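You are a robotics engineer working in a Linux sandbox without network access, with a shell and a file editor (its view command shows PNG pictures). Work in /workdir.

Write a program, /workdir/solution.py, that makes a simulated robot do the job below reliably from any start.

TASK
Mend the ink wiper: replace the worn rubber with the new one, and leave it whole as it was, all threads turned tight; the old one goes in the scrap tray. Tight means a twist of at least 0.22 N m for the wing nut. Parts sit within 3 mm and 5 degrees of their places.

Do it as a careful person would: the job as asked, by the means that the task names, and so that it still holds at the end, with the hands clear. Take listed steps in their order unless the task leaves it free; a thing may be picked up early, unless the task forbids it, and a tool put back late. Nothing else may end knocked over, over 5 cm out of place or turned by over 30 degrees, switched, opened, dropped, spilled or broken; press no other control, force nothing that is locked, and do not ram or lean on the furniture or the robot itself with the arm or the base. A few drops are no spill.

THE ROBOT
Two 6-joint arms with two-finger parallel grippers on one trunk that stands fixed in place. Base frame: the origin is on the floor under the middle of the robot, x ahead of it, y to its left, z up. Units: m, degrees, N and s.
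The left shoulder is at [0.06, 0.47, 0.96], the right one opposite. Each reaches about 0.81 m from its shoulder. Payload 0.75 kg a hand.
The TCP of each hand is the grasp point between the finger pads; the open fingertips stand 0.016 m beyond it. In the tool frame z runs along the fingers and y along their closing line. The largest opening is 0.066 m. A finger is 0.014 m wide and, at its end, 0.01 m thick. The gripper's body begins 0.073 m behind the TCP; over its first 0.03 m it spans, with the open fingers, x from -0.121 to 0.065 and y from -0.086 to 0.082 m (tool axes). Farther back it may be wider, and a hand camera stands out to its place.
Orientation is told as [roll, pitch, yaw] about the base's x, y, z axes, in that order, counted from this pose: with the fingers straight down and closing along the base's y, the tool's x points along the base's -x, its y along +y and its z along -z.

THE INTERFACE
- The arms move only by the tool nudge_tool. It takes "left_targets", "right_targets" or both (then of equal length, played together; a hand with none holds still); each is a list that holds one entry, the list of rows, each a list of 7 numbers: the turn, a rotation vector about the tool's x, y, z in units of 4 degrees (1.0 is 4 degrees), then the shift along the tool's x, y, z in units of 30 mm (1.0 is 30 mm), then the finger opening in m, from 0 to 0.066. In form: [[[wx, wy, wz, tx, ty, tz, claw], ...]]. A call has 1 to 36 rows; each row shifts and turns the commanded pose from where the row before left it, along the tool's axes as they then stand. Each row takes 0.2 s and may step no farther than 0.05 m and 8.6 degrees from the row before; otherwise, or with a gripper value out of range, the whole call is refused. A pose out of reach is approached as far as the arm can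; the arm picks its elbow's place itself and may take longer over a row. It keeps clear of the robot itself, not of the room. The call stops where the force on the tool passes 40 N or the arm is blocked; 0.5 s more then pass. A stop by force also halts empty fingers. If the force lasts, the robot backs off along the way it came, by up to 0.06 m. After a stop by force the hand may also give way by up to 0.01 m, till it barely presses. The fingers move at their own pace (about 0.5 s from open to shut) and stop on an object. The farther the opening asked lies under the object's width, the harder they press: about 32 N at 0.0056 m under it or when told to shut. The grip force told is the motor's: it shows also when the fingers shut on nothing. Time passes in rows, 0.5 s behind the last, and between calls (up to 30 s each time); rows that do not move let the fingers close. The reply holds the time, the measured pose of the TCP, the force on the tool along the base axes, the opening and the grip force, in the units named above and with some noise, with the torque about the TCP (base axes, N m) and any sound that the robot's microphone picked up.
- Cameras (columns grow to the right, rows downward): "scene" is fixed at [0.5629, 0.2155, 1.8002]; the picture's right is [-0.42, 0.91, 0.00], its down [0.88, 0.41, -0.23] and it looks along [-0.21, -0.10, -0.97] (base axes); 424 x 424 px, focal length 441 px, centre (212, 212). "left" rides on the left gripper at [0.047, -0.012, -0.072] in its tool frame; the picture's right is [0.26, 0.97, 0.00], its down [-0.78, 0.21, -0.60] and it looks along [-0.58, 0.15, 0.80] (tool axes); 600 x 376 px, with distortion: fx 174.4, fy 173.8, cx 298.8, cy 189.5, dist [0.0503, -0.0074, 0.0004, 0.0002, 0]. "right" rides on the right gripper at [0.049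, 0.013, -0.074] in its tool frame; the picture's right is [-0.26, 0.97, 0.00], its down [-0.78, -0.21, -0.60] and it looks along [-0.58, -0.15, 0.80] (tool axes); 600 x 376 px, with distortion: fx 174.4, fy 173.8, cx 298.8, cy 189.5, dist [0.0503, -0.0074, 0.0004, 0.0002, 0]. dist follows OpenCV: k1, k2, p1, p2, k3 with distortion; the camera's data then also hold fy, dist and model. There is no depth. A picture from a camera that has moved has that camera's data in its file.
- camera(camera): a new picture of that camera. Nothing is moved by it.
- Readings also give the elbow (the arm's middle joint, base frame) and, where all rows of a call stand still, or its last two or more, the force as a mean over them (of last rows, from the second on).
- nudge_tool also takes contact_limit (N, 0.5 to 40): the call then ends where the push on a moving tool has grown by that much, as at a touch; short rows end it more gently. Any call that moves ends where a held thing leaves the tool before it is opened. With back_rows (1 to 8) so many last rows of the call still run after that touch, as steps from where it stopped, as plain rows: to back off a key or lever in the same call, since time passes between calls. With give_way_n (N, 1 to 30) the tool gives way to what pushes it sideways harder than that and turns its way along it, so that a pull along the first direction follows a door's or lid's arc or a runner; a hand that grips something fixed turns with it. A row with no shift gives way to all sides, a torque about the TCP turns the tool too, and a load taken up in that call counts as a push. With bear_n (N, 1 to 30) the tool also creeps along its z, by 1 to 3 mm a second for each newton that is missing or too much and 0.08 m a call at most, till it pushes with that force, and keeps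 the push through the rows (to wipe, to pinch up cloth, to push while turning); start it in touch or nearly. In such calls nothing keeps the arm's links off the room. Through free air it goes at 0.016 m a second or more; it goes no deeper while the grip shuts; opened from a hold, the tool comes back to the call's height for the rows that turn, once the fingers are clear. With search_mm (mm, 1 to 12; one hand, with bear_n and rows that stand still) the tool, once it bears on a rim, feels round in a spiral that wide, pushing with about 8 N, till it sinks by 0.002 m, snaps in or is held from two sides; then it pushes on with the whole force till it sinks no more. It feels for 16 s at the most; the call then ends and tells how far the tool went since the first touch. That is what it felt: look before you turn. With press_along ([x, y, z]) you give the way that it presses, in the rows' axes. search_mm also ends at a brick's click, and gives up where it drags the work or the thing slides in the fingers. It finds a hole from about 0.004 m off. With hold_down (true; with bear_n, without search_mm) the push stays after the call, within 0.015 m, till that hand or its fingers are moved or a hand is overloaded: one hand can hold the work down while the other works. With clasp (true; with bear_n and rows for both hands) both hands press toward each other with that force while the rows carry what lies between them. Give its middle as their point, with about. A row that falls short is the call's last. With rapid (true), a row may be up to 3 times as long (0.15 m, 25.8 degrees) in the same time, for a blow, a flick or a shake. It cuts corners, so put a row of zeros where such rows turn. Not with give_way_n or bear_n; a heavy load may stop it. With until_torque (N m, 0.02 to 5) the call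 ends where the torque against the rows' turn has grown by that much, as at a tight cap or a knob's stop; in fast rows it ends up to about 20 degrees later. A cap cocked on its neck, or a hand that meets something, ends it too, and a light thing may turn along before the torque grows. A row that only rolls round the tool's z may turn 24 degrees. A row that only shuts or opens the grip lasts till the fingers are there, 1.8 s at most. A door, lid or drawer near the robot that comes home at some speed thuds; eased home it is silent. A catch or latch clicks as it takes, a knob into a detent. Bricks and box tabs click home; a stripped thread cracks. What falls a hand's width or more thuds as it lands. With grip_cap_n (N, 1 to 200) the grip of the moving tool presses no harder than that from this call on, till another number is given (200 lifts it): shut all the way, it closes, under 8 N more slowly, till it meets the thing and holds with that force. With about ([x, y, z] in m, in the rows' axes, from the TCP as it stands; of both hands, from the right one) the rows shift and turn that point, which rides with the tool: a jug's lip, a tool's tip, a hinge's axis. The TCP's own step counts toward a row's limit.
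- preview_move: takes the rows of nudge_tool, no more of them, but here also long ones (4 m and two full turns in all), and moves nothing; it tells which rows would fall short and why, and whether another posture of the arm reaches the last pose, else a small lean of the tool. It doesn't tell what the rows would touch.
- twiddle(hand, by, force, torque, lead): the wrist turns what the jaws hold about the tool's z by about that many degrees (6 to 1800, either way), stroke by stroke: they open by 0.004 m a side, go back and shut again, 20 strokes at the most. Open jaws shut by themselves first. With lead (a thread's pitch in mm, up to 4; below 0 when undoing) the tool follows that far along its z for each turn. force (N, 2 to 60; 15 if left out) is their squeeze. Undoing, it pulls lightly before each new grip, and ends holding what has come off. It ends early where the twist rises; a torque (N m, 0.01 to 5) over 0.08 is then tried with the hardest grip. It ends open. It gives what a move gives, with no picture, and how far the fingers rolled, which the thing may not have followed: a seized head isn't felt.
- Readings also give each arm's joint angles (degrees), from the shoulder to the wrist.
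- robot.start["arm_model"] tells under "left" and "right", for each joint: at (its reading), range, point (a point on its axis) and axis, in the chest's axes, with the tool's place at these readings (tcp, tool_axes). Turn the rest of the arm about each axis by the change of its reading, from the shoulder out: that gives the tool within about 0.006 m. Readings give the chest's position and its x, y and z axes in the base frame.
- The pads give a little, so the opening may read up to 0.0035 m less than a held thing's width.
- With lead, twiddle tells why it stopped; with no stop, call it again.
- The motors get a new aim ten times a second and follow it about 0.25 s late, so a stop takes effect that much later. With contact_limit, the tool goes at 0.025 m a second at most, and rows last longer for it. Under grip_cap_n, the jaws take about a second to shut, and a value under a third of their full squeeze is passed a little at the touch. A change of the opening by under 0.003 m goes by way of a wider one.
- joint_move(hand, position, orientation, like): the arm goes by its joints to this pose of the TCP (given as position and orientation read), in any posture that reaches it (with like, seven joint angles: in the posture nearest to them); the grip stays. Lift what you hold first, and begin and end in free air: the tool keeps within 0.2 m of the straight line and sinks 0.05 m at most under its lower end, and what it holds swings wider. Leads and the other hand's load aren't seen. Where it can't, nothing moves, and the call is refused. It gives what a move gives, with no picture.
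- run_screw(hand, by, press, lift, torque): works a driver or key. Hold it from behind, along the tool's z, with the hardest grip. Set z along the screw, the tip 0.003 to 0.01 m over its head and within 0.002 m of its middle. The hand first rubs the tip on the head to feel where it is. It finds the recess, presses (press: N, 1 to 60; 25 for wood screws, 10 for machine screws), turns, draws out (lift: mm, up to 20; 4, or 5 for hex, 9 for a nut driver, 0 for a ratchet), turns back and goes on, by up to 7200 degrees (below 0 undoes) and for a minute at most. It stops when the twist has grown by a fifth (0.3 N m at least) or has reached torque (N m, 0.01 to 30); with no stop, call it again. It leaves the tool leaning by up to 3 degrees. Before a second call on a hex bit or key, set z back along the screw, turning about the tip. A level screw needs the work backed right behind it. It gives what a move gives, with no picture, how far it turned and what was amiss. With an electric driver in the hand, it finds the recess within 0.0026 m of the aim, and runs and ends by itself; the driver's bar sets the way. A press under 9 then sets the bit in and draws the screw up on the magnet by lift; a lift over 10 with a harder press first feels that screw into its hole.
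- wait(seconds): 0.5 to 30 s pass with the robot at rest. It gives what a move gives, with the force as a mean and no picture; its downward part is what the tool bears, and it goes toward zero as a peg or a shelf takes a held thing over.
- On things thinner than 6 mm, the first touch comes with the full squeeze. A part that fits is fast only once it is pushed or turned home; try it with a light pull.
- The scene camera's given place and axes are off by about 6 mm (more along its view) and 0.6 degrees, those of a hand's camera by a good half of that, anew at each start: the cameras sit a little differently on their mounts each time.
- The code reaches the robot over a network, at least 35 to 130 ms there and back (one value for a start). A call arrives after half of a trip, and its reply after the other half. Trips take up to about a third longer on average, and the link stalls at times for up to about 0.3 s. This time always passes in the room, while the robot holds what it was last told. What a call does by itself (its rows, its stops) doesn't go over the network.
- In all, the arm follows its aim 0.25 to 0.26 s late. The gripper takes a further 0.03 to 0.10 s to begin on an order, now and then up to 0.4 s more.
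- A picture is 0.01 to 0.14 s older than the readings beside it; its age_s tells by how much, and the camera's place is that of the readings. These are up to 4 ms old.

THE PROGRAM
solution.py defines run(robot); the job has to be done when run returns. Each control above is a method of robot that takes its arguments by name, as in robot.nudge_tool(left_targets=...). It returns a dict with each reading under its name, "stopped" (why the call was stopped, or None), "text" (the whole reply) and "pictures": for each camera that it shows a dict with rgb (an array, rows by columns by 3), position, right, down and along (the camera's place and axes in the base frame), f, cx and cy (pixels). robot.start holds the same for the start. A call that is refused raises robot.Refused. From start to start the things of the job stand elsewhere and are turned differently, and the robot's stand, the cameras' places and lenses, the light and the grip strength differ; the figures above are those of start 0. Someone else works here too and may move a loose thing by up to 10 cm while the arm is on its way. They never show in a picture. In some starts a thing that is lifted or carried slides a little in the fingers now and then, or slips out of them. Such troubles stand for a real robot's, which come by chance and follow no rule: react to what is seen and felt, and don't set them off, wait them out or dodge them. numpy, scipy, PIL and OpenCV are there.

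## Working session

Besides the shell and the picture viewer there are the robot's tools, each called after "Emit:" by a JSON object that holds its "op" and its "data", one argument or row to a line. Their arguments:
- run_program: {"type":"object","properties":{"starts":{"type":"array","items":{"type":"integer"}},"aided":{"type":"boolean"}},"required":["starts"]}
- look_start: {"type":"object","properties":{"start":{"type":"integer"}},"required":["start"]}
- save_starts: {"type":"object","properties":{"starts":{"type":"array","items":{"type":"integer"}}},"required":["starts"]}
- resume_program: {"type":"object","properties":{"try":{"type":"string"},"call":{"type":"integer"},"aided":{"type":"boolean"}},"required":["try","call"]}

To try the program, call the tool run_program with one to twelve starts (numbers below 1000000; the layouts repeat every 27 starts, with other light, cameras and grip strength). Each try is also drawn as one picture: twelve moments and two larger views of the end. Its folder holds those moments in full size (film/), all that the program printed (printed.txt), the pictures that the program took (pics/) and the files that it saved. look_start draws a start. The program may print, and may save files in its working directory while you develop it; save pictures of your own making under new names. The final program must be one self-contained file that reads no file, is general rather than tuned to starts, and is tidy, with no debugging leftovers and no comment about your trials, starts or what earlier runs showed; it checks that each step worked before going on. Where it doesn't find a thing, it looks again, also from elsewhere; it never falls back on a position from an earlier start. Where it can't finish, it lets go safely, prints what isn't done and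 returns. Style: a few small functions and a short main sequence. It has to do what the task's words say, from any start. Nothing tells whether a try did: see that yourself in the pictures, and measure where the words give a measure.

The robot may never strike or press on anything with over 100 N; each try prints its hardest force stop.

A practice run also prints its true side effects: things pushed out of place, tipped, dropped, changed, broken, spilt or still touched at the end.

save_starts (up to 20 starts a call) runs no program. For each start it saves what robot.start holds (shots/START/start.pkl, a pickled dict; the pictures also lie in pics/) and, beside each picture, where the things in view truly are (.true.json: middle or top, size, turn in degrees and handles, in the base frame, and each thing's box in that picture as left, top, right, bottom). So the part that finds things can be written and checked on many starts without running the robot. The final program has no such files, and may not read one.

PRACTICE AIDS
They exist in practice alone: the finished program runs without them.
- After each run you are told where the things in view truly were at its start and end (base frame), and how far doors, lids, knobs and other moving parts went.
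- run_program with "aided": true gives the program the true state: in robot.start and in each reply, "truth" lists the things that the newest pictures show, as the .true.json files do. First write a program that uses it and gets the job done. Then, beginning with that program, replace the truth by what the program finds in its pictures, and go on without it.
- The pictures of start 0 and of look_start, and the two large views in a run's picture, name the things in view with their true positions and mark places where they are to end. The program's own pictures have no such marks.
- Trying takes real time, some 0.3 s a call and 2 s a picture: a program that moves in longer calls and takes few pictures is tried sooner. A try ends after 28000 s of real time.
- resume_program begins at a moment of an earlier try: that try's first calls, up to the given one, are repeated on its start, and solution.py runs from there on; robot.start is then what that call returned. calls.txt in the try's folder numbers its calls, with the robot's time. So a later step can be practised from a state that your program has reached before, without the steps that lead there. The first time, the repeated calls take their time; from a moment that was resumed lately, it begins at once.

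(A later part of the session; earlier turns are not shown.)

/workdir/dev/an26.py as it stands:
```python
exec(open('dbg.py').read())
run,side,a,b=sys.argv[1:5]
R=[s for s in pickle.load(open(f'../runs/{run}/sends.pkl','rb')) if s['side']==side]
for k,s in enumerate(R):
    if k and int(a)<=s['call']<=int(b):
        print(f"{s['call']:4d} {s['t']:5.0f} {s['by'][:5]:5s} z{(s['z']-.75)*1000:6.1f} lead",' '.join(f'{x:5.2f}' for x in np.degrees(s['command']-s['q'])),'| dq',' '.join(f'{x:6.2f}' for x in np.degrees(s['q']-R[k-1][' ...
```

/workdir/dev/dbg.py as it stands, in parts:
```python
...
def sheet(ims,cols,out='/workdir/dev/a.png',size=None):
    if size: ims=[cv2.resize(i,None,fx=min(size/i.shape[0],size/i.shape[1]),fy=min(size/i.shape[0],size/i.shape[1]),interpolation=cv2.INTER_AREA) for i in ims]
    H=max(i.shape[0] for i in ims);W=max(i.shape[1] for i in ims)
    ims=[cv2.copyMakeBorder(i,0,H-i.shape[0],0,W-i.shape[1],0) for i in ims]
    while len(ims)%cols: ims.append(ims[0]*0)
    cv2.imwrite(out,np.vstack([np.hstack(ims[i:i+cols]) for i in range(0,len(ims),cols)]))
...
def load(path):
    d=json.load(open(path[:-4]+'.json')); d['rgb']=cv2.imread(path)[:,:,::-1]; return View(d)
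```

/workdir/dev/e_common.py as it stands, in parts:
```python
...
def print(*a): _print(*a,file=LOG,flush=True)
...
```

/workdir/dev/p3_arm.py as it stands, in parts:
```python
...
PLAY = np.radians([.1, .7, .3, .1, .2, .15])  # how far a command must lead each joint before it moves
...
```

```bash
cd /workdir/dev; sed -i "s/np.degrees(s\['command'\]-s\['q'\]))/np.degrees(s['command']-s['q']-s['sag']))/" an26.py; python an26.py 022_start21 right 14 42; echo; python an26.py 022_start8 right 20 50; echo;  python an26.py 022_start0 left 14 30
```

```text
  15    28 go    z 109.8 lead  0.12 -1.02  0.90  0.02 -0.11  0.07 | dq  -2.92  -0.40   1.34   1.88   2.97   0.19 | Fz -1.6
  17    34 go    z  96.8 lead -0.15 -0.96  0.83  0.18 -0.43  0.34 | dq  -2.19  -5.28  12.76   5.99 -15.68  35.78 | Fz -0.9
  19    36 go    z  62.7 lead -0.05  1.03  0.44  0.06 -0.16  0.26 | dq  -0.22   2.24   2.62   0.72  -5.07   1.14 | Fz 2.3
  21    37 steer z  61.8 lead  0.17 -0.02 -0.06  0.09  0.43 -0.37 | dq  -0.02   0.02   0.06  -0.09   0.24   0.07 | Fz -3.3
  22    38 steer z  62.0 lead  0.10 -0.04  0.13  0.08  0.39 -0.33 | dq   0.17   0.04  -0.13  -0.08   0.14  -0.22 | Fz -2.1
  23    39 steer z  62.0 lead -0.16  0.11 -0.20  0.21  0.41  0.00 | dq   0.01  -0.11   0.19  -0.21   0.12  -0.39 | Fz -0.7
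  24    40 steer z  61.7 lead -0.07 -0.03  0.02  0.16 -0.27  0.32 | dq  -0.01   0.04  -0.02  -0.16  -0.12   0.05 | Fz -0.1
  25    41 steer z  61.1 lead  0.16  0.94  0.26 -0.13  0.10 -0.03 | dq   0.01  -0.00   0.19   0.31  -0.82   0.47 | Fz -0.1
  26    42 steer z  59.6 lead -0.04  1.12  0.26  0.09  0.16  0.03 | dq   0.01   0.05   0.18  -0.10   0.17  -0.33 | Fz 2.0
  27    42 steer z  57.3 lead -0.08  1.11  0.48  0.20 -0.24  0.44 | dq   0.01   0.25  -0.04  -0.08  -0.29  -0.11 | Fz 2.1
  28    43 steer z  54.1 lead  0.01  1.07  0.49 -0.16 -0.21 -0.15 | dq  -0.02   0.28   0.11   0.38  -0.21   0.71 | Fz 1.0
  29    44 steer z  49.3 lead -0.14  0.83  0.61  0.04 -0.47 -0.19 | dq  -0.04   0.48  -0.01  -0.07  -0.05  -0.15 | Fz 1.7
  30    45 steer z  45.2 lead -0.14  0.66  0.75  0.15 -0.84 -0.15 | dq  -0.01   0.42  -0.03  -0.03  -0.19  -0.06 | Fz 1.5
  31    46 steer z  43.6 lead -0.08  0.82  0.78  0.15 -0.44  0.16 | dq  -0.01   0.14   0.06   0.01  -0.70   0.07 | Fz 2.0
  32    47 steer z  41.9 lead  0.00  0.92  0.84  0.19 -0.30  0.25 | dq   0.00   0.16   0.03  -0.02  -0.34  -0.07 | Fz 2.7
  33    48 steer z  38.1 lead  0.08  0.84  0.83  0.13 -0.26  0.12 | dq   0.04   0.33   0.09   0.08  -0.12   0.23 | Fz 2.1
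  34    48 steer z  36.1 lead -0.06  0.85  0.71 -0.06 -0.42 -0.14 | dq  -0.07   0.13   0.16   0.20  -0.04  -0.02 | Fz 1.7
  35    49 steer z  37.7 lead -0.08 -0.15  0.61 -0.02 -0.44  0.23 | dq  -0.04   0.16  -0.60   0.02  -0.27   0.03 | Fz -0.5
  36    50 steer z  39.7 lead -0.04 -0.02  0.46 -0.08 -0.24 -0.07 | dq  -0.05   0.02  -0.46   0.08   1.16   0.08 | Fz 0.1
  37    51 steer z  39.9 lead  0.02  0.04 -0.05  0.00  0.44 -0.19 | dq  -0.02  -0.05   0.05  -0.00  -0.02  -0.08 | Fz -0.5
  38    52 steer z  40.5 lead  0.05  0.01  0.11  0.10  0.04 -0.17 | dq   0.08  -0.01  -0.12  -0.10   0.57  -0.07 | Fz -1.5
  39    53 press z  41.7 lead  0.02 -0.07  0.39  0.02 -0.31  0.04 | dq  -0.02   0.07  -0.39  -0.02   0.31  -0.04 | Fz -1.1
  40    54 grip  z  42.5 lead  0.17  0.05  0.29 -0.11 -0.17  0.02 | dq  -0.15  -0.12   0.10   0.13  -0.14   0.01 | Fz -1.3

  21    30 steer z  77.9 lead  0.18  0.00 -0.05  0.09  0.06 -0.23 | dq   0.05  -0.01   0.04  -0.09   1.00  -1.64 | Fz -2.3
  22    30 steer z  78.4 lead  0.30  0.06 -0.02 -0.07 -0.31 -0.30 | dq  -0.00  -0.06   0.02   0.07  -0.08   0.02 | Fz -1.4
  23    31 steer z  79.4 lead  0.17 -0.05  0.29  0.06 -0.46 -0.17 | dq   0.12   0.05  -0.29  -0.06   0.05  -0.14 | Fz -1.6
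  24    32 steer z  79.6 lead  0.12 -0.03  0.10  0.09  0.34  0.10 | dq   0.01   0.03  -0.10  -0.09   0.09   0.16 | Fz -1.0
  25    33 spin  z  79.5 lead  0.15  0.04 -0.06 -0.07  0.25 -0.18 | dq  -0.03  -0.07   0.15   0.16   0.09  -0.02 | Fz -1.8
  26    34 steer z  79.0 lead  0.06  0.84  0.52 -0.10 -0.56 -0.20 | dq  -0.00   0.07  -0.04  -0.00  -0.03   0.00 | Fz 1.3
  27    34 steer z  78.4 lead -0.06  1.08  0.55 -0.09 -0.20 -0.25 | dq   0.04  -0.01   0.15  -0.03  -0.55   0.03 | Fz 2.1
  28    35 steer z  74.6 lead -0.00  1.12  0.31 -0.19  0.09 -0.25 | dq  -0.14   0.17   0.41   0.08  -0.30  -0.05 | Fz 1.1
  29    36 steer z  70.2 lead  0.16  0.86  0.51 -0.01 -0.65 -0.15 | dq   0.00   0.48  -0.05  -0.18   0.04  -0.07 | Fz 1.3
  30    37 steer z  68.5 lead  0.19  0.92  0.67 -0.05 -0.62 -0.12 | dq   0.10   0.18  -0.00  -0.00  -0.49  -0.12 | Fz 1.7
  31    37 steer z  65.8 lead  0.17  0.84  0.87  0.01 -0.52  0.11 | dq   0.04   0.31  -0.06  -0.10  -0.22   0.01 | Fz 0.9
  32    38 steer z  62.8 lead  0.18  1.14  0.28 -0.03  0.02 -0.23 | dq   0.00  -0.07   0.74  -0.01  -0.67   0.06 | Fz 1.6
  33    39 steer z  60.8 lead  0.16  1.12  0.55 -0.04 -0.23 -0.32 | dq   0.03   0.27  -0.12  -0.03  -0.56  -0.07 | Fz 1.6
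  34    40 steer z  54.8 lead  0.10  0.99  0.18 -0.12  0.04 -0.20 | dq  -0.02   0.36   0.49   0.04  -0.33  -0.19 | Fz 0.4
  35    41 steer z  50.9 lead  0.04  0.78  0.54  0.01 -0.52  0.16 | dq   0.01   0.47  -0.13  -0.14  -0.40  -0.09 | Fz 1.1
  36    42 steer z  48.7 lead  0.12  0.79  0.67 -0.03 -0.65  0.11 | dq   0.00   0.24  -0.02  -0.00  -0.22   0.09 | Fz 1.6
  37    42 press z  50.4 lead -0.00 -0.04  0.42  0.13 -0.31  0.03 | dq   0.00   0.04  -0.42  -0.13   0.31  -0.03 | Fz -0.8
  38    43 grip  z  50.6 lead  0.06 -0.01  0.40 -0.02 -0.38 -0.29 | dq  -0.06  -0.03   0.02   0.14   0.06   0.32 | Fz -0.2
  39    44 press z  50.1 lead  0.19  1.53  0.96  0.20  0.10 -0.30 | dq  -0.19   0.05  -0.01   0.58   0.00   0.30 | Fz 7.5
  40    47 spin  z  49.8 lead  0.20  1.51  0.95  0.06 -0.27  0.39 | dq  -0.01   0.02   0.01   0.13   0.37 176.77 | Fz 13.1
  41    48 press z  51.1 lead -0.02  0.06  0.14  0.06 -0.33 -0.07 | dq   0.02  -0.06  -0.14  -0.06   0.33   0.07 | Fz -2.6
  42    49 grip  z  50.6 lead -0.02  0.05  0.07  0.01  0.21 -0.07 | dq   0.00   0.01   0.08   0.05  -0.54  -0.00 | Fz -0.9
  43    51 spin  z  52.5 lead -0.03  0.06  0.42  0.06 -0.27 -0.53 | dq   0.00  -0.01  -0.36  -0.05   0.48 -179.61 | Fz -1.1
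  45    53 steer z  52.4 lead  0.12  1.01  0.44 -0.07 -0.24 -0.16 | dq   0.01  -0.06   0.09   0.10  -0.24  -1.09 | Fz 1.5
  46    54 steer z  50.9 lead  0.05  1.04  0.69 -0.01 -0.24  0.08 | dq  -0.02   0.23  -0.14  -0.09  -0.06   0.28 | Fz 1.4
  47    54 steer z  46.2 lead  0.14  0.98  0.34 -0.07  0.05 -0.29 | dq  -0.00   0.26   0.43   0.03   0.26   0.01 | Fz 1.4
  48    55 steer z  46.1 lead  0.13 -0.14  0.26  0.03 -0.40 -0.31 | dq   0.03   0.14  -0.25  -0.03  -0.51  -0.16 | Fz -1.6
  49    56 press z  46.2 lead -0.01  0.02 -0.02  0.00 -0.01  0.11 | dq   0.01  -0.02   0.02  -0.00   0.01  -0.11 | Fz -1.9
  50    58 grip  z  47.5 lead -0.00  0.07  0.14  0.06 -0.34  0.01 | dq  -0.00  -0.05  -0.16  -0.06   0.33   0.10 | Fz -0.4

  15    29 go    z 109.8 lead  0.28 -1.05  0.94  0.31 -0.56 -0.17 | dq  -0.00  -5.50  10.80   2.03  -5.30  -0.32 | Fz -0.6
  17    35 go    z  97.3 lead  0.19 -0.66  0.38  0.39 -0.20 -0.41 | dq   3.60  -2.03   7.04   8.43 -11.21 -53.74 | Fz -1.5
  19    37 go    z  63.2 lead  0.11  0.94  0.72  0.05 -0.44 -0.03 | dq  -0.01   2.30   2.28   0.20  -5.21  -1.04 | Fz 2.5
  21    39 steer z  63.3 lead  0.11 -0.05  0.19  0.05 -0.03  0.16 | dq   0.03   0.04  -0.20  -0.05   0.79   0.51 | Fz -2.0
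  22    40 steer z  60.8 lead  0.01  0.91 -0.03  0.11  0.32  0.04 | dq  -0.01   0.03   0.46   0.02  -0.87   0.01 | Fz 0.3
  23    40 steer z  59.8 lead -0.10  1.14  0.23  0.14  0.20 -0.27 | dq  -0.03   0.01   0.20   0.00  -0.58  -0.01 | Fz 1.7
  24    41 steer z  55.4 lead -0.13  1.07  0.18  0.05  0.21 -0.07 | dq   0.03   0.31   0.24   0.13   0.08  -0.37 | Fz 1.1
  25    42 steer z  52.0 lead -0.14  1.03  0.29  0.10 -0.36  0.12 | dq  -0.00   0.29   0.13   0.04  -0.41  -0.09 | Fz 1.2
  26    43 steer z  46.8 lead -0.13  0.76  0.40  0.13 -0.52  0.15 | dq  -0.02   0.53   0.00   0.01  -0.41   0.02 | Fz 1.6
  27    44 steer z  46.7 lead -0.11  0.96  0.57  0.14 -0.48 -0.23 | dq  -0.01   0.07  -0.08   0.02  -0.50   0.00 | Fz 1.5
  28    45 steer z  41.7 lead  0.01  1.04  0.01  0.14  0.09 -0.05 | dq  -0.01   0.17   0.65   0.04  -0.51  -0.24 | Fz 1.5
  29    46 steer z  38.9 lead  0.02  1.10  0.20  0.11  0.06 -0.07 | dq   0.00   0.22   0.18   0.06  -0.89  -0.10 | Fz 1.5
  30    47 steer z  36.5 lead  0.04  1.25 -0.04  0.08  0.10  0.14 | dq   0.00   0.05   0.39   0.06  -0.41  -0.20 | Fz 1.6
```

```bash
cd /workdir/dev && cat > an37.py <<'E'
exec(open('dbg.py').read())
np.set_printoptions(precision=3)
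D=[]
for f in sorted(glob.glob('../runs/022*/sends.pkl')):
    A=pickle.load(open(f,'rb'))
    for side in ('left','right'):
        R=[s for s in A if s['side']==side]
        if len(R)>20: D.append(R)
print(len(D),sum(map(len,D)))
def ev(gain,play,gstuck,gcreep,show=False):
    E=[];BY=[];ims=[]
    for R in D:
        bias=np.zeros(6); Bs=[]
        for a,s in zip(R,R[1:]):
            c=np.degrees(s['command']-s['sag'])-bias; q0=np.degrees(a['q']); q=np.degrees(s['q']); Bs.append(bias.copy())
            if abs(s['F'][2]+s['load'])>7.5 or (s['held']=='wing nut' and s['z']<.812) or s['by'] in('grip',): continue
            pred=np.clip(q0,c-play,c+play)
            e=pred-q; moved=np.abs(q-q0)>.12; exp=np.abs(c-q0)>play
            g=np.where(exp,np.where(moved,gain,gstuck),gcreep)
            bias+=g*np.clip(e,-1,1); E.append(e); BY.append(s['by'])
        if show:
            Bs=np.array(Bs)
            for j in range(5):
                im=np.full((160,330,3),255,np.uint8)
                for y in (-1,0,1): cv2.line(im,(0,80-45*y),(330,80-45*y),(200,200,200))
                cv2.polylines(im,[np.c_[np.linspace(0,330,len(Bs)),80-45*Bs[:,j]].astype(np.int32)],0,(0,0,200)); cv2.rectangle(im,(0,0),(329,159),(0,0,0)); ims.append(im)
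    if show: sheet(ims,5)
    E=np.array(E);BY=np.array(BY)
    return [np.sqrt(np.mean(E[m]**2,0)) for m in (BY=='go',BY=='steer')]+[np.sqrt(np.mean(E[BY=='press']**2,0))[[1,2,4]]]
P=np.degrees(PLAY)
for g in ((0,0,0),(.3,0,.3),(.3,.3,.3),(.5,0,.5),(.5,.5,.5),(.2,.2,.2)): print(g,*ev(g[0],P,*g[1:]))
for k in (.4,.7,1,1.3,1.6): print('play',k,*ev(.3,P*k,.3,.3))
ev(.3,P,.3,.3,True)
E
python an37.py
```

```text
5 1407
(0, 0, 0) [0.735 1.54  2.059 0.989 1.138 0.951] [0.549 0.778 1.459 0.503 0.713 0.753] [0.465 1.099 0.408]
(0.3, 0, 0.3) [0.698 1.406 2.009 0.896 0.975 0.689] [0.225 0.541 1.103 0.324 0.595 0.462] [0.541 0.967 0.425]
(0.3, 0.3, 0.3) [0.665 1.398 2.011 0.885 0.97  0.686] [0.172 0.514 1.077 0.23  0.571 0.442] [0.512 0.969 0.433]
(0.5, 0, 0.5) [0.695 1.424 2.006 0.92  0.978 0.699] [0.225 0.48  1.046 0.383 0.575 0.438] [0.626 0.928 0.497]
(0.5, 0.5, 0.5) [0.653 1.427 2.006 0.882 0.976 0.693] [0.139 0.455 1.007 0.181 0.54  0.405] [0.589 0.935 0.509]
(0.2, 0.2, 0.2) [0.677 1.39  2.023 0.891 0.973 0.684] [0.197 0.556 1.127 0.26  0.602 0.463] [0.489 1.002 0.403]
play 0.4 [0.684 1.416 2.037 0.9   0.986 0.688] [0.193 0.575 1.093 0.238 0.59  0.46 ] [0.565 0.954 0.435]
play 0.7 [0.673 1.389 2.019 0.892 0.976 0.685] [0.181 0.535 1.082 0.234 0.579 0.449] [0.519 0.96  0.433]
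play 1 [0.665 1.398 2.011 0.885 0.97  0.686] [0.172 0.514 1.077 0.23  0.571 0.442] [0.512 0.969 0.433]
play 1.3 [0.657 1.433 2.012 0.88  0.97  0.688] [0.165 0.517 1.075 0.227 0.568 0.438] [0.526 0.977 0.435]
play 1.6 [0.651 1.493 2.021 0.875 0.974 0.692] [0.161 0.531 1.078 0.224 0.569 0.437] [0.538 0.987 0.435]
```

View /workdir/dev/a.png

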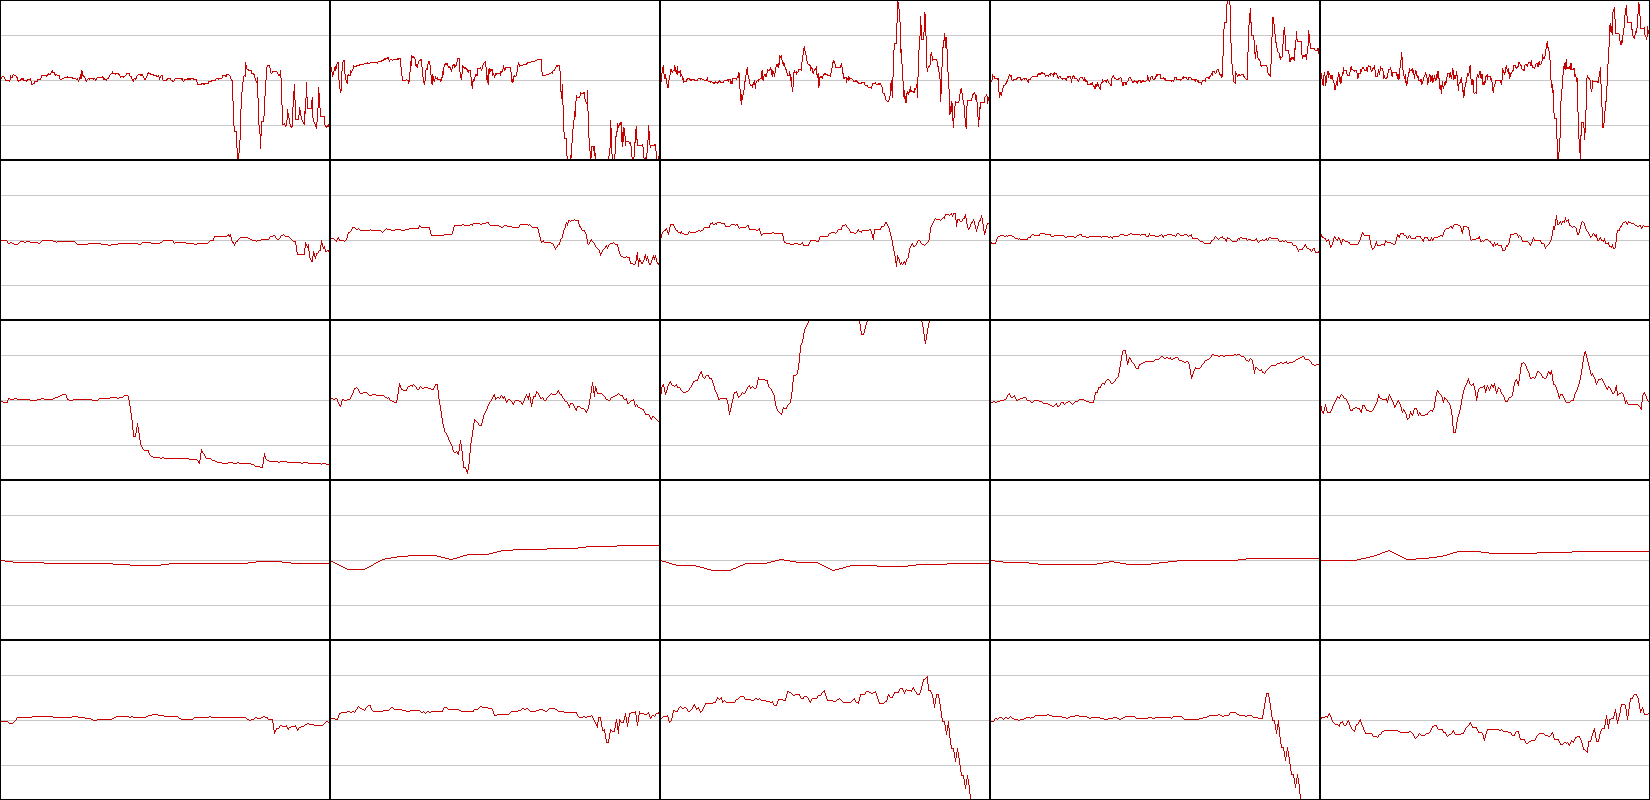

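```bash
cd /workdir/dev; python an26.py 022_start21 right 76 116; sed -n '94,99p' ../runs/022_start21/calls.txt | cut -c1-260
```

```text
  76    99 press z  40.3 lead  0.01 -0.04  0.18 -0.02 -0.30 -0.08 | dq  -0.01   0.04  -0.18   0.02   0.30   0.08 | Fz -1.1
  77   100 grip  z  40.8 lead  0.07  0.07  0.05 -0.17 -0.25 -0.11 | dq  -0.06  -0.11   0.13   0.15  -0.05   0.03 | Fz 0.0
  81   103 press z  48.8 lead -0.03 -0.09  0.05  0.58 -0.07 -0.03 | dq  -0.04  -0.61  -0.46  -0.79   0.69  -0.10 | Fz 1.8
  82   104 grip  z  47.8 lead -0.01  0.02 -0.36  0.56  0.22 -0.10 | dq  -0.02  -0.10   0.41   0.02  -0.30   0.07 | Fz 1.3
  83   105 steer z  47.3 lead -0.01 -1.16 -0.32  0.62  0.02 -0.19 | dq   0.00   0.12  -0.18  -0.22   0.67  -0.03 | Fz -1.8
  84   106 steer z  48.6 lead  0.19 -1.52 -0.16  0.40 -0.07 -0.29 | dq  -0.02   0.03  -0.30   0.07  -0.19  -0.06 | Fz -0.9
  85   107 steer z  49.3 lead  0.15 -1.86 -0.26  0.53 -0.12 -0.24 | dq   0.10  -0.00  -0.19  -0.29   0.86  -0.18 | Fz -3.3
  86   108 steer z  52.2 lead  0.20 -1.89 -0.47  0.34  0.04 -0.38 | dq  -0.00  -0.30   0.03   0.05  -0.32   0.03 | Fz -3.3
  87   109 steer z  58.5 lead  0.13 -1.49 -0.79  0.47  0.77 -0.32 | dq   0.10  -0.72   0.17  -0.28  -0.13  -0.14 | Fz -1.9
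  88   110 steer z  60.1 lead  0.11 -1.68 -0.88  0.44  0.76 -0.50 | dq   0.04  -0.13  -0.09  -0.11   0.52  -0.03 | Fz -3.8
  89   110 steer z  63.0 lead  0.15 -1.90 -0.67  0.27  0.20 -0.53 | dq  -0.03  -0.09  -0.40   0.02   0.77  -0.04 | Fz -3.4
  90   111 steer z  67.0 lead  0.17 -1.86 -0.74  0.16  0.18 -0.52 | dq  -0.00  -0.34  -0.13  -0.02   0.46  -0.07 | Fz -3.8
  91   112 steer z  70.5 lead  0.19 -2.21 -0.12  0.34 -0.21 -0.47 | dq   0.00   0.06  -0.83  -0.32   0.82  -0.11 | Fz -3.5
  92   113 steer z  73.9 lead  0.28 -1.95 -0.45  0.35  0.53 -0.65 | dq   0.03  -0.37   0.07  -0.06   0.02  -0.07 | Fz -2.1
  93   114 go    z  77.6 lead  0.10 -1.34 -0.45  0.55  0.09  0.00 | dq  -0.00  -0.11  -0.61  -0.71   1.59  -0.35 | Fz -2.1
  94   116 go    z 111.8 lead -0.00 -2.06 -0.20  0.51  0.03 -0.18 | dq   0.10  -1.09  -4.61  -0.79   7.06  -0.78 | Fz -3.4
  95   120 go    z 273.2 lead -0.97 -0.77  0.34  1.29 -0.08  0.72 | dq -57.76 -75.55  74.99  -9.36   5.69 -39.40 | Fz -2.3
  98   128 go    z 130.6 lead -3.33 -5.41 15.86  2.35 -6.64  2.22 | dq  63.40  86.32 -99.77   3.62  10.43   1.67 | Fz 0.0
 103   134 press z 167.5 lead -1.48 -2.96  9.17  1.04 -3.07 -2.10 | dq   1.48   2.99  -9.16  -1.04   3.07   2.10 | Fz 1.2
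 104   135 grip  z 167.4 lead -1.48 -2.74  8.71  1.04 -2.83 -2.10 | dq   0.00  -0.22   0.46   0.00  -0.24  -0.00 | Fz 0.5
 105   139 go    z 264.8 lead  0.17 -2.65  1.02 -1.47  4.77 -3.22 | dq -59.70 -84.71 110.48  -3.54 -20.88  -6.80 | Fz 0.1
 107   146 go    z 121.8 lead -1.30  0.57  2.50  1.35  0.24 -1.90 | dq  56.76  76.88 -86.10   4.62  12.24   9.07 | Fz -0.2
 109   152 go    z 107.2 lead -1.48 -0.96  2.85  1.01 -0.19 -1.60 | dq  -2.59  -7.39  13.28   6.76 -18.00  34.81 | Fz -1.0
 111   154 go    z  99.0 lead -1.42  1.33  1.76  0.73  0.78 -2.14 | dq  -0.02   0.46   1.17   0.38  -2.02   0.34 | Fz 0.8
 112   155 go    z  73.1 lead -1.31  1.04  2.43  0.74  0.40 -2.15 | dq  -0.10   2.22   0.80   0.15  -2.98   0.52 | Fz 1.1
 114   157 steer z  79.1 lead -1.24 -0.14  1.66  0.40  0.78 -2.27 | dq   0.01   0.13  -1.67  -0.40   3.41  -0.98 | Fz -3.1
 115   158 steer z  85.7 lead -1.15 -0.11  1.57  0.59  0.98 -2.06 | dq   0.01   0.11  -1.57  -0.59   1.92  -0.58 | Fz -2.8
 116   158 steer z  95.3 lead -1.30 -0.17  2.28  0.88  0.30 -1.82 | dq   0.32   0.17  -2.28  -0.88   2.62  -0.69 | Fz -1.3
94 115.8 s nudge_tool
95 119.7 s nudge_tool
96 120.6 s joint_move
97 120.7 s camera
98 127.8 s nudge_tool
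99 128.0 s camera
```

```bash
cd /workdir/runs; awk '/===== put_by clamp/{f=1} f' 022_start0/log.txt | grep -v "locate wiper\|survey\|release lead" | cut -c1-175 | sed 's/  */ /g' | head -125
```

```text
 517 c408 ===== put_by clamp bar
 523 c411 missing wiper
 528 c413 examine clamp bar
 536 c416 leg left g0.0 [516.9 225. 750. 75. ] False
 536 c416 take left clamp bar g0.0
 565 c436 creep 62.6>34.0 of 35.5 [-0.4 0.5 0.1] tilt0.7
 570 c442 closed w25.1 [-7. -0.1 14.5]
 577 c450 creep 32.5>57.3 of 53.5 [-1. 0.2 -0.3] tilt0.2
 577 c451 regard [-0.7 -0.5 -0.2 1.1 -0.3 0.1] s0.93 n119 k3 d[0.17, 0.12, 0.27] rel [-2. 10.2 47.6 -9.8 -2.7 1.3] true [ 0.6 1.1 47. 0. ]t0
 577 c451 leg left g0.0 [516.9 225. 750. 75. ] False
 577 c451 lay left 
 594 c461 creep 29.6>12.7 of 2.4 TOUCH [-0.1 0. -0.1] tilt-0.6
 599 c467 creep 13.0>28.4 of 29.0 [-0.4 0.6 0. ] tilt-0.2
 601 c469 locate clamp bar [ 0.8 -1.2 -1.7 0.2 -0.7 -0.1] s1.00 n237 k4 d[0.13, 0.11, 0.36] [518.3 225.5 748.3 75. ] clamp[503. 234. 754.]y74.0t0
 601 c469 ===== throw_out worn rubber
 608 c472 examine worn rubber
 614 c474 leg right g0.0 [ 481.6 -167.7 758. -172. ] True
 614 c474 take right worn rubber g0.0
 631 c488 creep 48.4>26.0 of 27.5 [-0. -0.2 -0.2] tilt1.3
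 634 c490 closed w49.2 [ 6.7 -11.1 15.4]
 642 c500 creep 25.4>54.4 of 54.4 [ 0.1 -0.5 -0.1] tilt-0.1
 642 c501 regard [ 1.4 0.4 0.6 0.4 0.5 -0.2] s0.97 n119 k3 d[0.96, 0.08, 0.22] rel [-12. 9.5 31.2 -3.9 1.8 0.7] true [-0.4 -1. 43. 0. ]t0
 642 c501 leg right g0.0 [ 481.6 -167.7 758. -172. ] True
 642 c501 scrap right
 642 c501 leg right g0.0 [ 481.6 -167.7 758. -172. ] True
 653 c504 locate scrap tray [-5.1 6.8 -4.5 16.8 -4.7 1.1] s0.98 n118 k2 d[2.29, 0.46, 2.07] [ 486. -162.3 745.5 -169. ] scrap[ 467. -152. 765.]y-83.0t0
 653 c504 regard [-0.6 -0. -0.1 0.1 0. 0. ] s0.92 n112 k3 d[1.05, 0.09, 0.26] rel [ 166.5 -26.8 88.6 0.2 0. -122.1] true [ 179.8 -36.5 100. -123. ]t5
 653 c504 leg right g0.0 [ 487.7 -173.7 758. -171.6] True
 665 c514 creep 62.3>22.0 of 23.6 [ 0.6 0.1 -0.2] tilt1.0
 670 c520 creep 23.9>39.7 of 39.9 [-1. -0.9 0.1] tilt0.1
 672 c522 locate worn rubber [14.1 -0.5 -4.5 -4.2 -4.5 -0.4] s0.91 n89 k4 d[9.97, 0.42, 1.04] [ 472.9 -175.6 749.5 -171.5] worn[ 468. -155. 758.]y-173.0t0
 672 c522 ===== fit new rubber
 678 c525 missing scrap tray
 678 c525 examine new rubber
 681 c527 locate new rubber [-7.7 3.8 1.9 -4.3 6.7 1.6] s0.99 n267 k4 d[0.12, 0.15, 0.35] [ 437.5 413. 763.9 -154. ] new[415. 430. 771.]y-156.0t8
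 681 c527 check_seat -> False [-305.8 313.1 13.9 3.2 8.7 -104.7] true [-294.5 300.5 21. -106. ]t8
 681 c527 leg left g0.0 [398.1 -22.9 760. -49.5] True
 681 c527 take left new rubber g0.0
 690 c529 locate new rubber [ 0.9 -0.7 -1.8 -2.5 -0.7 -0.3] s0.98 n262 k4 d[0.1, 0.11, 0.27] [ 436.5 413.5 762.1 -154. ] new[415. 430. 771.]y-156.0t8
 692 c531 locate new rubber [ 1.7 -0.2 -0.1 -0.1 -0. 0.1] s0.97 n183 k4 d[0.09, 0.1, 0.18] [ 434.9 413. 761.8 -153.9] new[415. 430. 771.]y-156.0t8
 700 c540 creep 53.8>30.7 of 31.2 [0.6 0.1 0. ] tilt-0.2
 706 c546 closed w49.0 [-6.2 -9.3 17.3]
 709 c549 creep 30.7>41.3 of 40.7 [-0.3 1.1 0.3] tilt0.1
 709 c550 regard [ 0.6 0.5 0.3 0.7 -0.1 -0.4] s0.99 n157 k3 d[0.19, 0.08, 0.17] rel [-304.9 308.7 22.9 1.1 9.7 -105.5] true [-290.9 298.5 31. -107. ]t7
 709 c550 leg left g0.0 [398.1 -22.9 760. -49.5] True
 709 c550 seat left
 719 c553 regard [-0.1 -0.1 0. -0.5 0.1 0. ] s1.00 n158 k3 d[0.19, 0.08, 0.17] rel [17.8 -6.5 81.9 -0.3 0.1 -0.8] true [17.8 -5.8 87. 0. ]t1
 723 c556 regard [-0. 0.1 0.1 0.6 0.1 0. ] s1.00 n158 k3 d[0.18, 0.09, 0.17] rel [-0.1 -0.8 58.5 -0.2 -0.9 -0.6] true [ 1. -0.9 63. 0. ]t1
 728 c561 creep 75.0>56.3 of 57.5 [ 0.1 0.6 -0.1] tilt0.0
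 728 c562 regard [-0. -0. 0. 0.2 -0.1 -0. ] s1.00 n158 k3 d[0.17, 0.08, 0.17] rel [-5.7 9.3 33.5 -4.3 -8. -3.1] true [ 1.5 -0.1 44. 1. ]t1
 734 c568 creep 59.3>56.9 of 57.0 [-0.1 0.7 -0.1] tilt1.5
 734 c569 regard [ 0.2 0. -0. 0.2 0.1 0. ] s0.97 n150 k3 d[0.2, 0.08, 0.2] rel [ 11.1 -10.5 41.8 -1.5 -2.9 4. ] true [ 10.3 -10.7 45. 4. ]t4
 755 c593 creep 61.5>28.0 of 24.0 TOUCH [0.5 0.1 0.1] tilt0.2
 760 c599 creep 28.3>44.6 of 44.3 [ 0.7 0.3 -0. ] tilt-0.0
 762 c601 locate new rubber [-0.6 -0.7 -0.6 -0.2 -0.4 -0. ] s1.00 n171 k4 d[0.17, 0.16, 0.42] [388.7 -7.1 760.4 -49.3] new[369. -6. 764.]y-50.0t0
 762 c601 check_seat -> True [-0.3 -0. 9.8 0. -0.2 0. ] true [-0.5 0.4 14. 0. ]t0
 762 c601 ===== fit clamp bar
 768 c604 missing scrap tray
 768 c604 examine clamp bar
 773 c606 locate clamp bar [-0.1 -0.4 0.4 -1.7 -0.2 0. ] s0.96 n215 k4 d[0.36, 0.27, 0.41] [518.7 225.3 748.8 75. ] clamp[503. 234. 754.]y74.0t0
 773 c606 check_seat -> False [-91.9 250.3 -1.2 0.1 -2.2 124.3] true [-98.2 245.8 4. 124. ]t0
 773 c606 leg left g0.0 [388.7 -7.4 768. -49.3] True
 773 c606 take left clamp bar g0.0
 782 c609 locate clamp bar [-0.7 0.8 -1. 2.5 0.1 -0.1] s1.00 n241 k4 d[0.14, 0.12, 0.39] [517.7 224.8 747.7 74.9] clamp[503. 234. 754.]y74.0t0
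 784 c611 locate clamp bar [-0.4 1.3 -0.6 1.8 -0.2 0.1] s1.00 n224 k4 d[0.22, 0.1, 0.4] [516.3 224.8 747.1 75. ] clamp[503. 234. 754.]y74.0t0
 795 c623 creep 41.0>14.6 of 14.5 [-0.6 0.5 -0.1] tilt-1.3
 798 c626 closed w25.4 [-7. -0.5 18. ]
 801 c630 creep 14.9>29.0 of 24.9 [-2.3 1.2 0.1] tilt-0.5
 801 c631 regard [-0.2 -0.6 0.3 -0.1 -0.1 -0. ] s0.99 n131 k3 d[0.18, 0.12, 0.29] rel [-89.5 249.3 11.7 2.3 1.8 124.2] true [-94.1 247.6 18. 124. ]t1
 801 c631 leg left g0.0 [388.7 -7.4 768. -49.3] True
 801 c631 seat left
 810 c634 regard [0.3 0. 0. 0.1 0.4 0.1] s0.93 n125 k3 d[0.2, 0.12, 0.29] rel [ 1.6 -3.9 82.7 1.3 0.4 0.1] true [ 0.8 -1.7 88. 0. ]t5
 812 c636 regard [-0.7 -0.1 0.2 -0.2 -0.4 -0.1] s0.93 n125 k3 d[0.18, 0.12, 0.29] rel [ -0.5 10.2 61.5 -10.4 -3.6 0.5] true [ 1.8 2.6 63. 0. ]t7
 817 c641 creep 74.8>53.1 of 53.1 [ 0.6 -0.2 0.2] tilt-7.2
 817 c642 regard [ 0.5 0. -0.1 0.1 0.2 0.1] s0.96 n127 k3 d[0.22, 0.12, 0.29] rel [ 1.2 -6.3 37.4 -3.6 -1.4 -1.3] true [ 1.2 -6. 41. -1. ]t7
 824 c649 creep 56.4>50.8 of 53.1 [ 1.4 -0.6 -0. ] tilt-0.1
 824 c650 regard [-0.2 -0. 0.1 -0.1 0. -0. ] s0.99 n129 k3 d[0.2, 0.12, 0.28] rel [-1.6 -1.1 33.4 -2.8 -0.1 0.2] true [-2.1 -0.6 38. 0. ]t7
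 837 c665 creep 50.8>35.8 of 31.9 TOUCH [-0.4 0.6 -0. ] tilt0.2
 842 c671 creep 36.1>55.4 of 52.1 [-0.5 0.7 -0.1] tilt0.0
 844 c673 locate clamp bar [-1.1 -0.7 -0.3 0.6 1.5 -0.2] s1.00 n195 k4 d[0.78, 0.22, 0.68] [387.8 -9.5 768.6 -49.2] clamp[378. 0. 772.]y-50.0t0
 844 c673 check_seat -> True [-0.1 -0.5 19.9 -3. 0.7 0.1] true [ 0.7 -0.3 22. 0. ]t0
 844 c673 ===== fasten wing nut0
 850 c676 missing wiper scrap tray
 855 c678 examine wing nut0
 858 c680 locate wing nut0 [-4. -2.7 0. 0. 0. 1.1] s0.81 n184 k1 [404.1 206.1 750. -4.9] wing[391. 216. 759.]y-7.0t0 wing[ 380. -264. 759.]y33.0t0
 858 c680 leg left g0.0 [352.6 32.7 782.5 95.7] True
 858 c680 take left wing nut0 g0.0
 862 c682 locate wing nut0 [ 0.1 0.4 0. 0. 0. -0. ] s0.83 n304 k1 [404.3 206.5 750. -4.9] wing[391. 216. 759.]y-7.0t0 wing[ 380. -264. 759.]y33.0t0
 864 c684 locate wing nut0 [0.2 0. 0. 0. 0. 0. ] s0.83 n470 k1 [404.5 206.5 750. -4.9] wing[391. 216. 759.]y-7.0t0 wing[ 380. -264. 759.]y33.0t0
 876 c698 creep 47.0>14.2 of 8.0 TOUCH [ 0.6 -0.2 -0.2] tilt0.2
 877 c699 creep 16.0>19.5 of 20.0 [-0.9 0.2 0.1] tilt-0.0
 881 c704 closed w32.4 [ 0.3 0.5 20.1]
 884 c708 creep 20.1>31.8 of 30.1 [-1. 0.7 -0. ] tilt0.1
 884 c709 regard [-0.2 0.6 0. 0. 0. 0.6] s0.88 n756 k1 rel [-152.9 154.7 11.8 0.1 -0.1 45.5] true [-155.1 150. 21. 43. ]t1 [ 204.2 -168.5 9. 83
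 884 c709 leg left g0.0 [352.6 32.7 782.5 95.7] True
 884 c709 start_nut left
 889 c712 regard [ 0.1 -0.3 -0. -0. -0. -0.6] s0.86 n741 k1 rel [-52.6 -0.2 74. -0.8 -0.1 53. ] true [-53.9 -1.5 84. 52. ]t2 [ 204.2 -168.5 9. 83. ]t0
 896 c720 creep 94.0>64.0 of 64.0 [0.3 0. 0.2] tilt0.5
 896 c721 regard [0. 0. 0. 0. 0. 1.1] s0.86 n746 k1 rel [-57.6 -0.9 43.5 -0. 0.7 55.1] true [-56.7 -1.8 53. 53. ]t2 [ 204.2 -168.5 9. 83. ]t0
 900 c726 creep 62.7>54.2 of 56.0 [ 0.3 -0.8 -0. ] tilt0.1
 900 c727 regard [-0. -0. -0. -0. -0. 0.] s0.86 n741 k1 rel [-55.5 0.3 34.5 -0.6 0. 54.2] true [-55.4 -0.3 45. 52. ]t2 [ 204.2 -168.5 9. 83. ]t0
 906 c733 creep 54.5>51.3 of 47.0 TOUCH [ 0.2 -0. 0. ] tilt0.2
 906 c734 regard [-0.1 0.3 0. -0. -0. -0.6] s0.85 n730 k1 rel [-55.8 0.4 29.8 -0.7 -0.1 53.5] true [-54.6 -0.9 42. 53. ]t1 [ 204.2 -168.5 9. 83. ]t0
 914 c736 wind -> False roll -160 z 31.1 w32.6 T0.0 F[0.1, -0.6, 2.6]
 919 c742 creep 48.9>67.9 of 64.9 [-1.4 2.1 0. ] tilt0.1
 921 c743 run_down wing nut0
 921 c743 approach wing nut0 -1
 921 c743 examine wing nut0
 928 c747 size_up -> [ 31.1 105.2] fit z 29.8 s0.78 true [-55.5 -0.2 41. 106. ]t0 [ 209.8 -159.2 9. 85. ]t0
 931 c749 size_up -> [ 31.1 105.2] fit z 29.3 s0.77 true [-55.5 -0.2 41. 106. ]t0 [ 209.8 -159.2 9. 85. ]t0
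 936 c755 size_up -> [ 30.3 104.6] fit z 29.3 s0.77 true [-55.5 -0.2 41. 106. ]t0 [ 209.8 -159.2 9. 85. ]t0
 944 c764 creep 78.3>52.9 of 52.3 [-0.3 0.5 0. ] tilt0.7
 950 c768 wind -> False roll -160 z 29.8 w32.5 T0.08 F[-0.4, 0.0, 3.6]
 961 c776 wind -> False roll -160 z 29.3 w32.4 T-0.01 F[-0.1, -1.2, 8.0]
 966 c780 size_up -> [ 29.3 108.9] fit z 28.9 s0.75 true [-55.5 -0.2 40. 109. ]t0 [ 209. -158.6 9. 85. ]t0
 976 c788 wind -> False roll -157 z 28.8 w32.4 T0.05 F[1.5, -1.7, 10.1]
 987 c796 wind -> False roll -157 z 28.3 w32.6 T0.01 F[0.8, -1.3, 6.2]
 991 c800 size_up -> [ 28.3 109.3] fit z 27.9 s0.79 true [-55.1 0.2 39. 109. ]t0 [ 205.8 -162.2 9. 84. ]t0
1000 c805 wind -> False roll -156 z 27.8 w32.7 T0.02 F[-0.3, 0.2, 7.8]
1011 c813 wind -> False roll -156 z 27.3 w32.5 T0.01 F[-0.9, 0.3, 6.7]
1015 c817 size_up -> [ 27.3 108.6] fit z 27.0 s0.76 true [-55.1 0.2 38. 111. ]t0 [ 205.7 -160.8 9. 84. ]t0
1018 c819 creep 47.0>49.5 of 49.3 [-0.6 0.3 0.1] tilt2.9
1028 c823 wind -> False roll -156 z 26.8 w32.3 T0.1 F[-0.1, 0.3, 7.1]
1046 c831 wind -> False roll -156 z 26.3 w32.3 T0.02 F[-1.6, 2.3, 6.9]
1051 c835 size_up -> [ 26.3 111.2] fit z 25.8 s0.78 true [-55.1 0.2 37. 113. ]t0 [ 205.7 -160.8 9. 84. ]t0
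```

```bash
cd /workdir/dev; grep -E " c(451|501|553|556|562|569|634|636|642|650) +locate wiper" ../runs/022_start0/log.txt | cut -c1-140; python show.py 022_start0 451 562 569 636; python -c "
import cv2; a=cv2.imread('a.png'); cv2.imwrite('a.png',cv2.resize(a,None,fx=.85,fy=.85,interpolation=cv2.INTER_AREA))"
```

```text
 577 c451  locate wiper [ 0.2 -0.3 -5.7 11.2  2.3 -0.8] s0.72 n84 k2 d[0.22, 0.22, 0.35]
 642 c501  locate wiper [13.1 -6.4  7.4  4.2 -0.9 -0.6] s0.93 n76 k2 d[3.41, 1.97, 3.54]
 719 c553  locate wiper [-17.2   3.4   1.3  -0.1  -0.4   0.6] s1.00 n48 k2 d[7.03, 4.36, 7.37]
 723 c556  locate wiper [ 1.4  0.1 -0.8  0.6  0.4  0.5] s0.97 n54 k2 d[1.12, 1.83, 3.65]
 728 c562  locate wiper [ 2.3 -7.   5.2  4.3  6.9  3.2] s0.77 n77 k2 d[0.66, 1.63, 2.91]
 734 c569  locate wiper [-2.7  7.4 -7.2 -3.  -7.5 -3.9] s0.86 n123 k2 d[0.24, 0.44, 0.74]
 810 c634  locate wiper [ 0.8 -0.1  0.8 -1.4 -0.4 -0. ] s0.97 n95 k2 d[0.24, 0.61, 2.01]
 812 c636  locate wiper [-0.2  0.1 -4.5 10.1  2.6 -0.8] s0.80 n105 k2 d[0.18, 0.21, 0.39]
 817 c642  locate wiper [ 0.6 -0.2  3.6 -6.9 -2.2  1.3] s0.91 n162 k2 d[0.16, 0.18, 0.32]
 824 c650  locate wiper [-0.1 -0.1  0.4 -1.  -0.1 -0.1] s0.83 n108 k2 d[0.14, 0.15, 0.39]
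```

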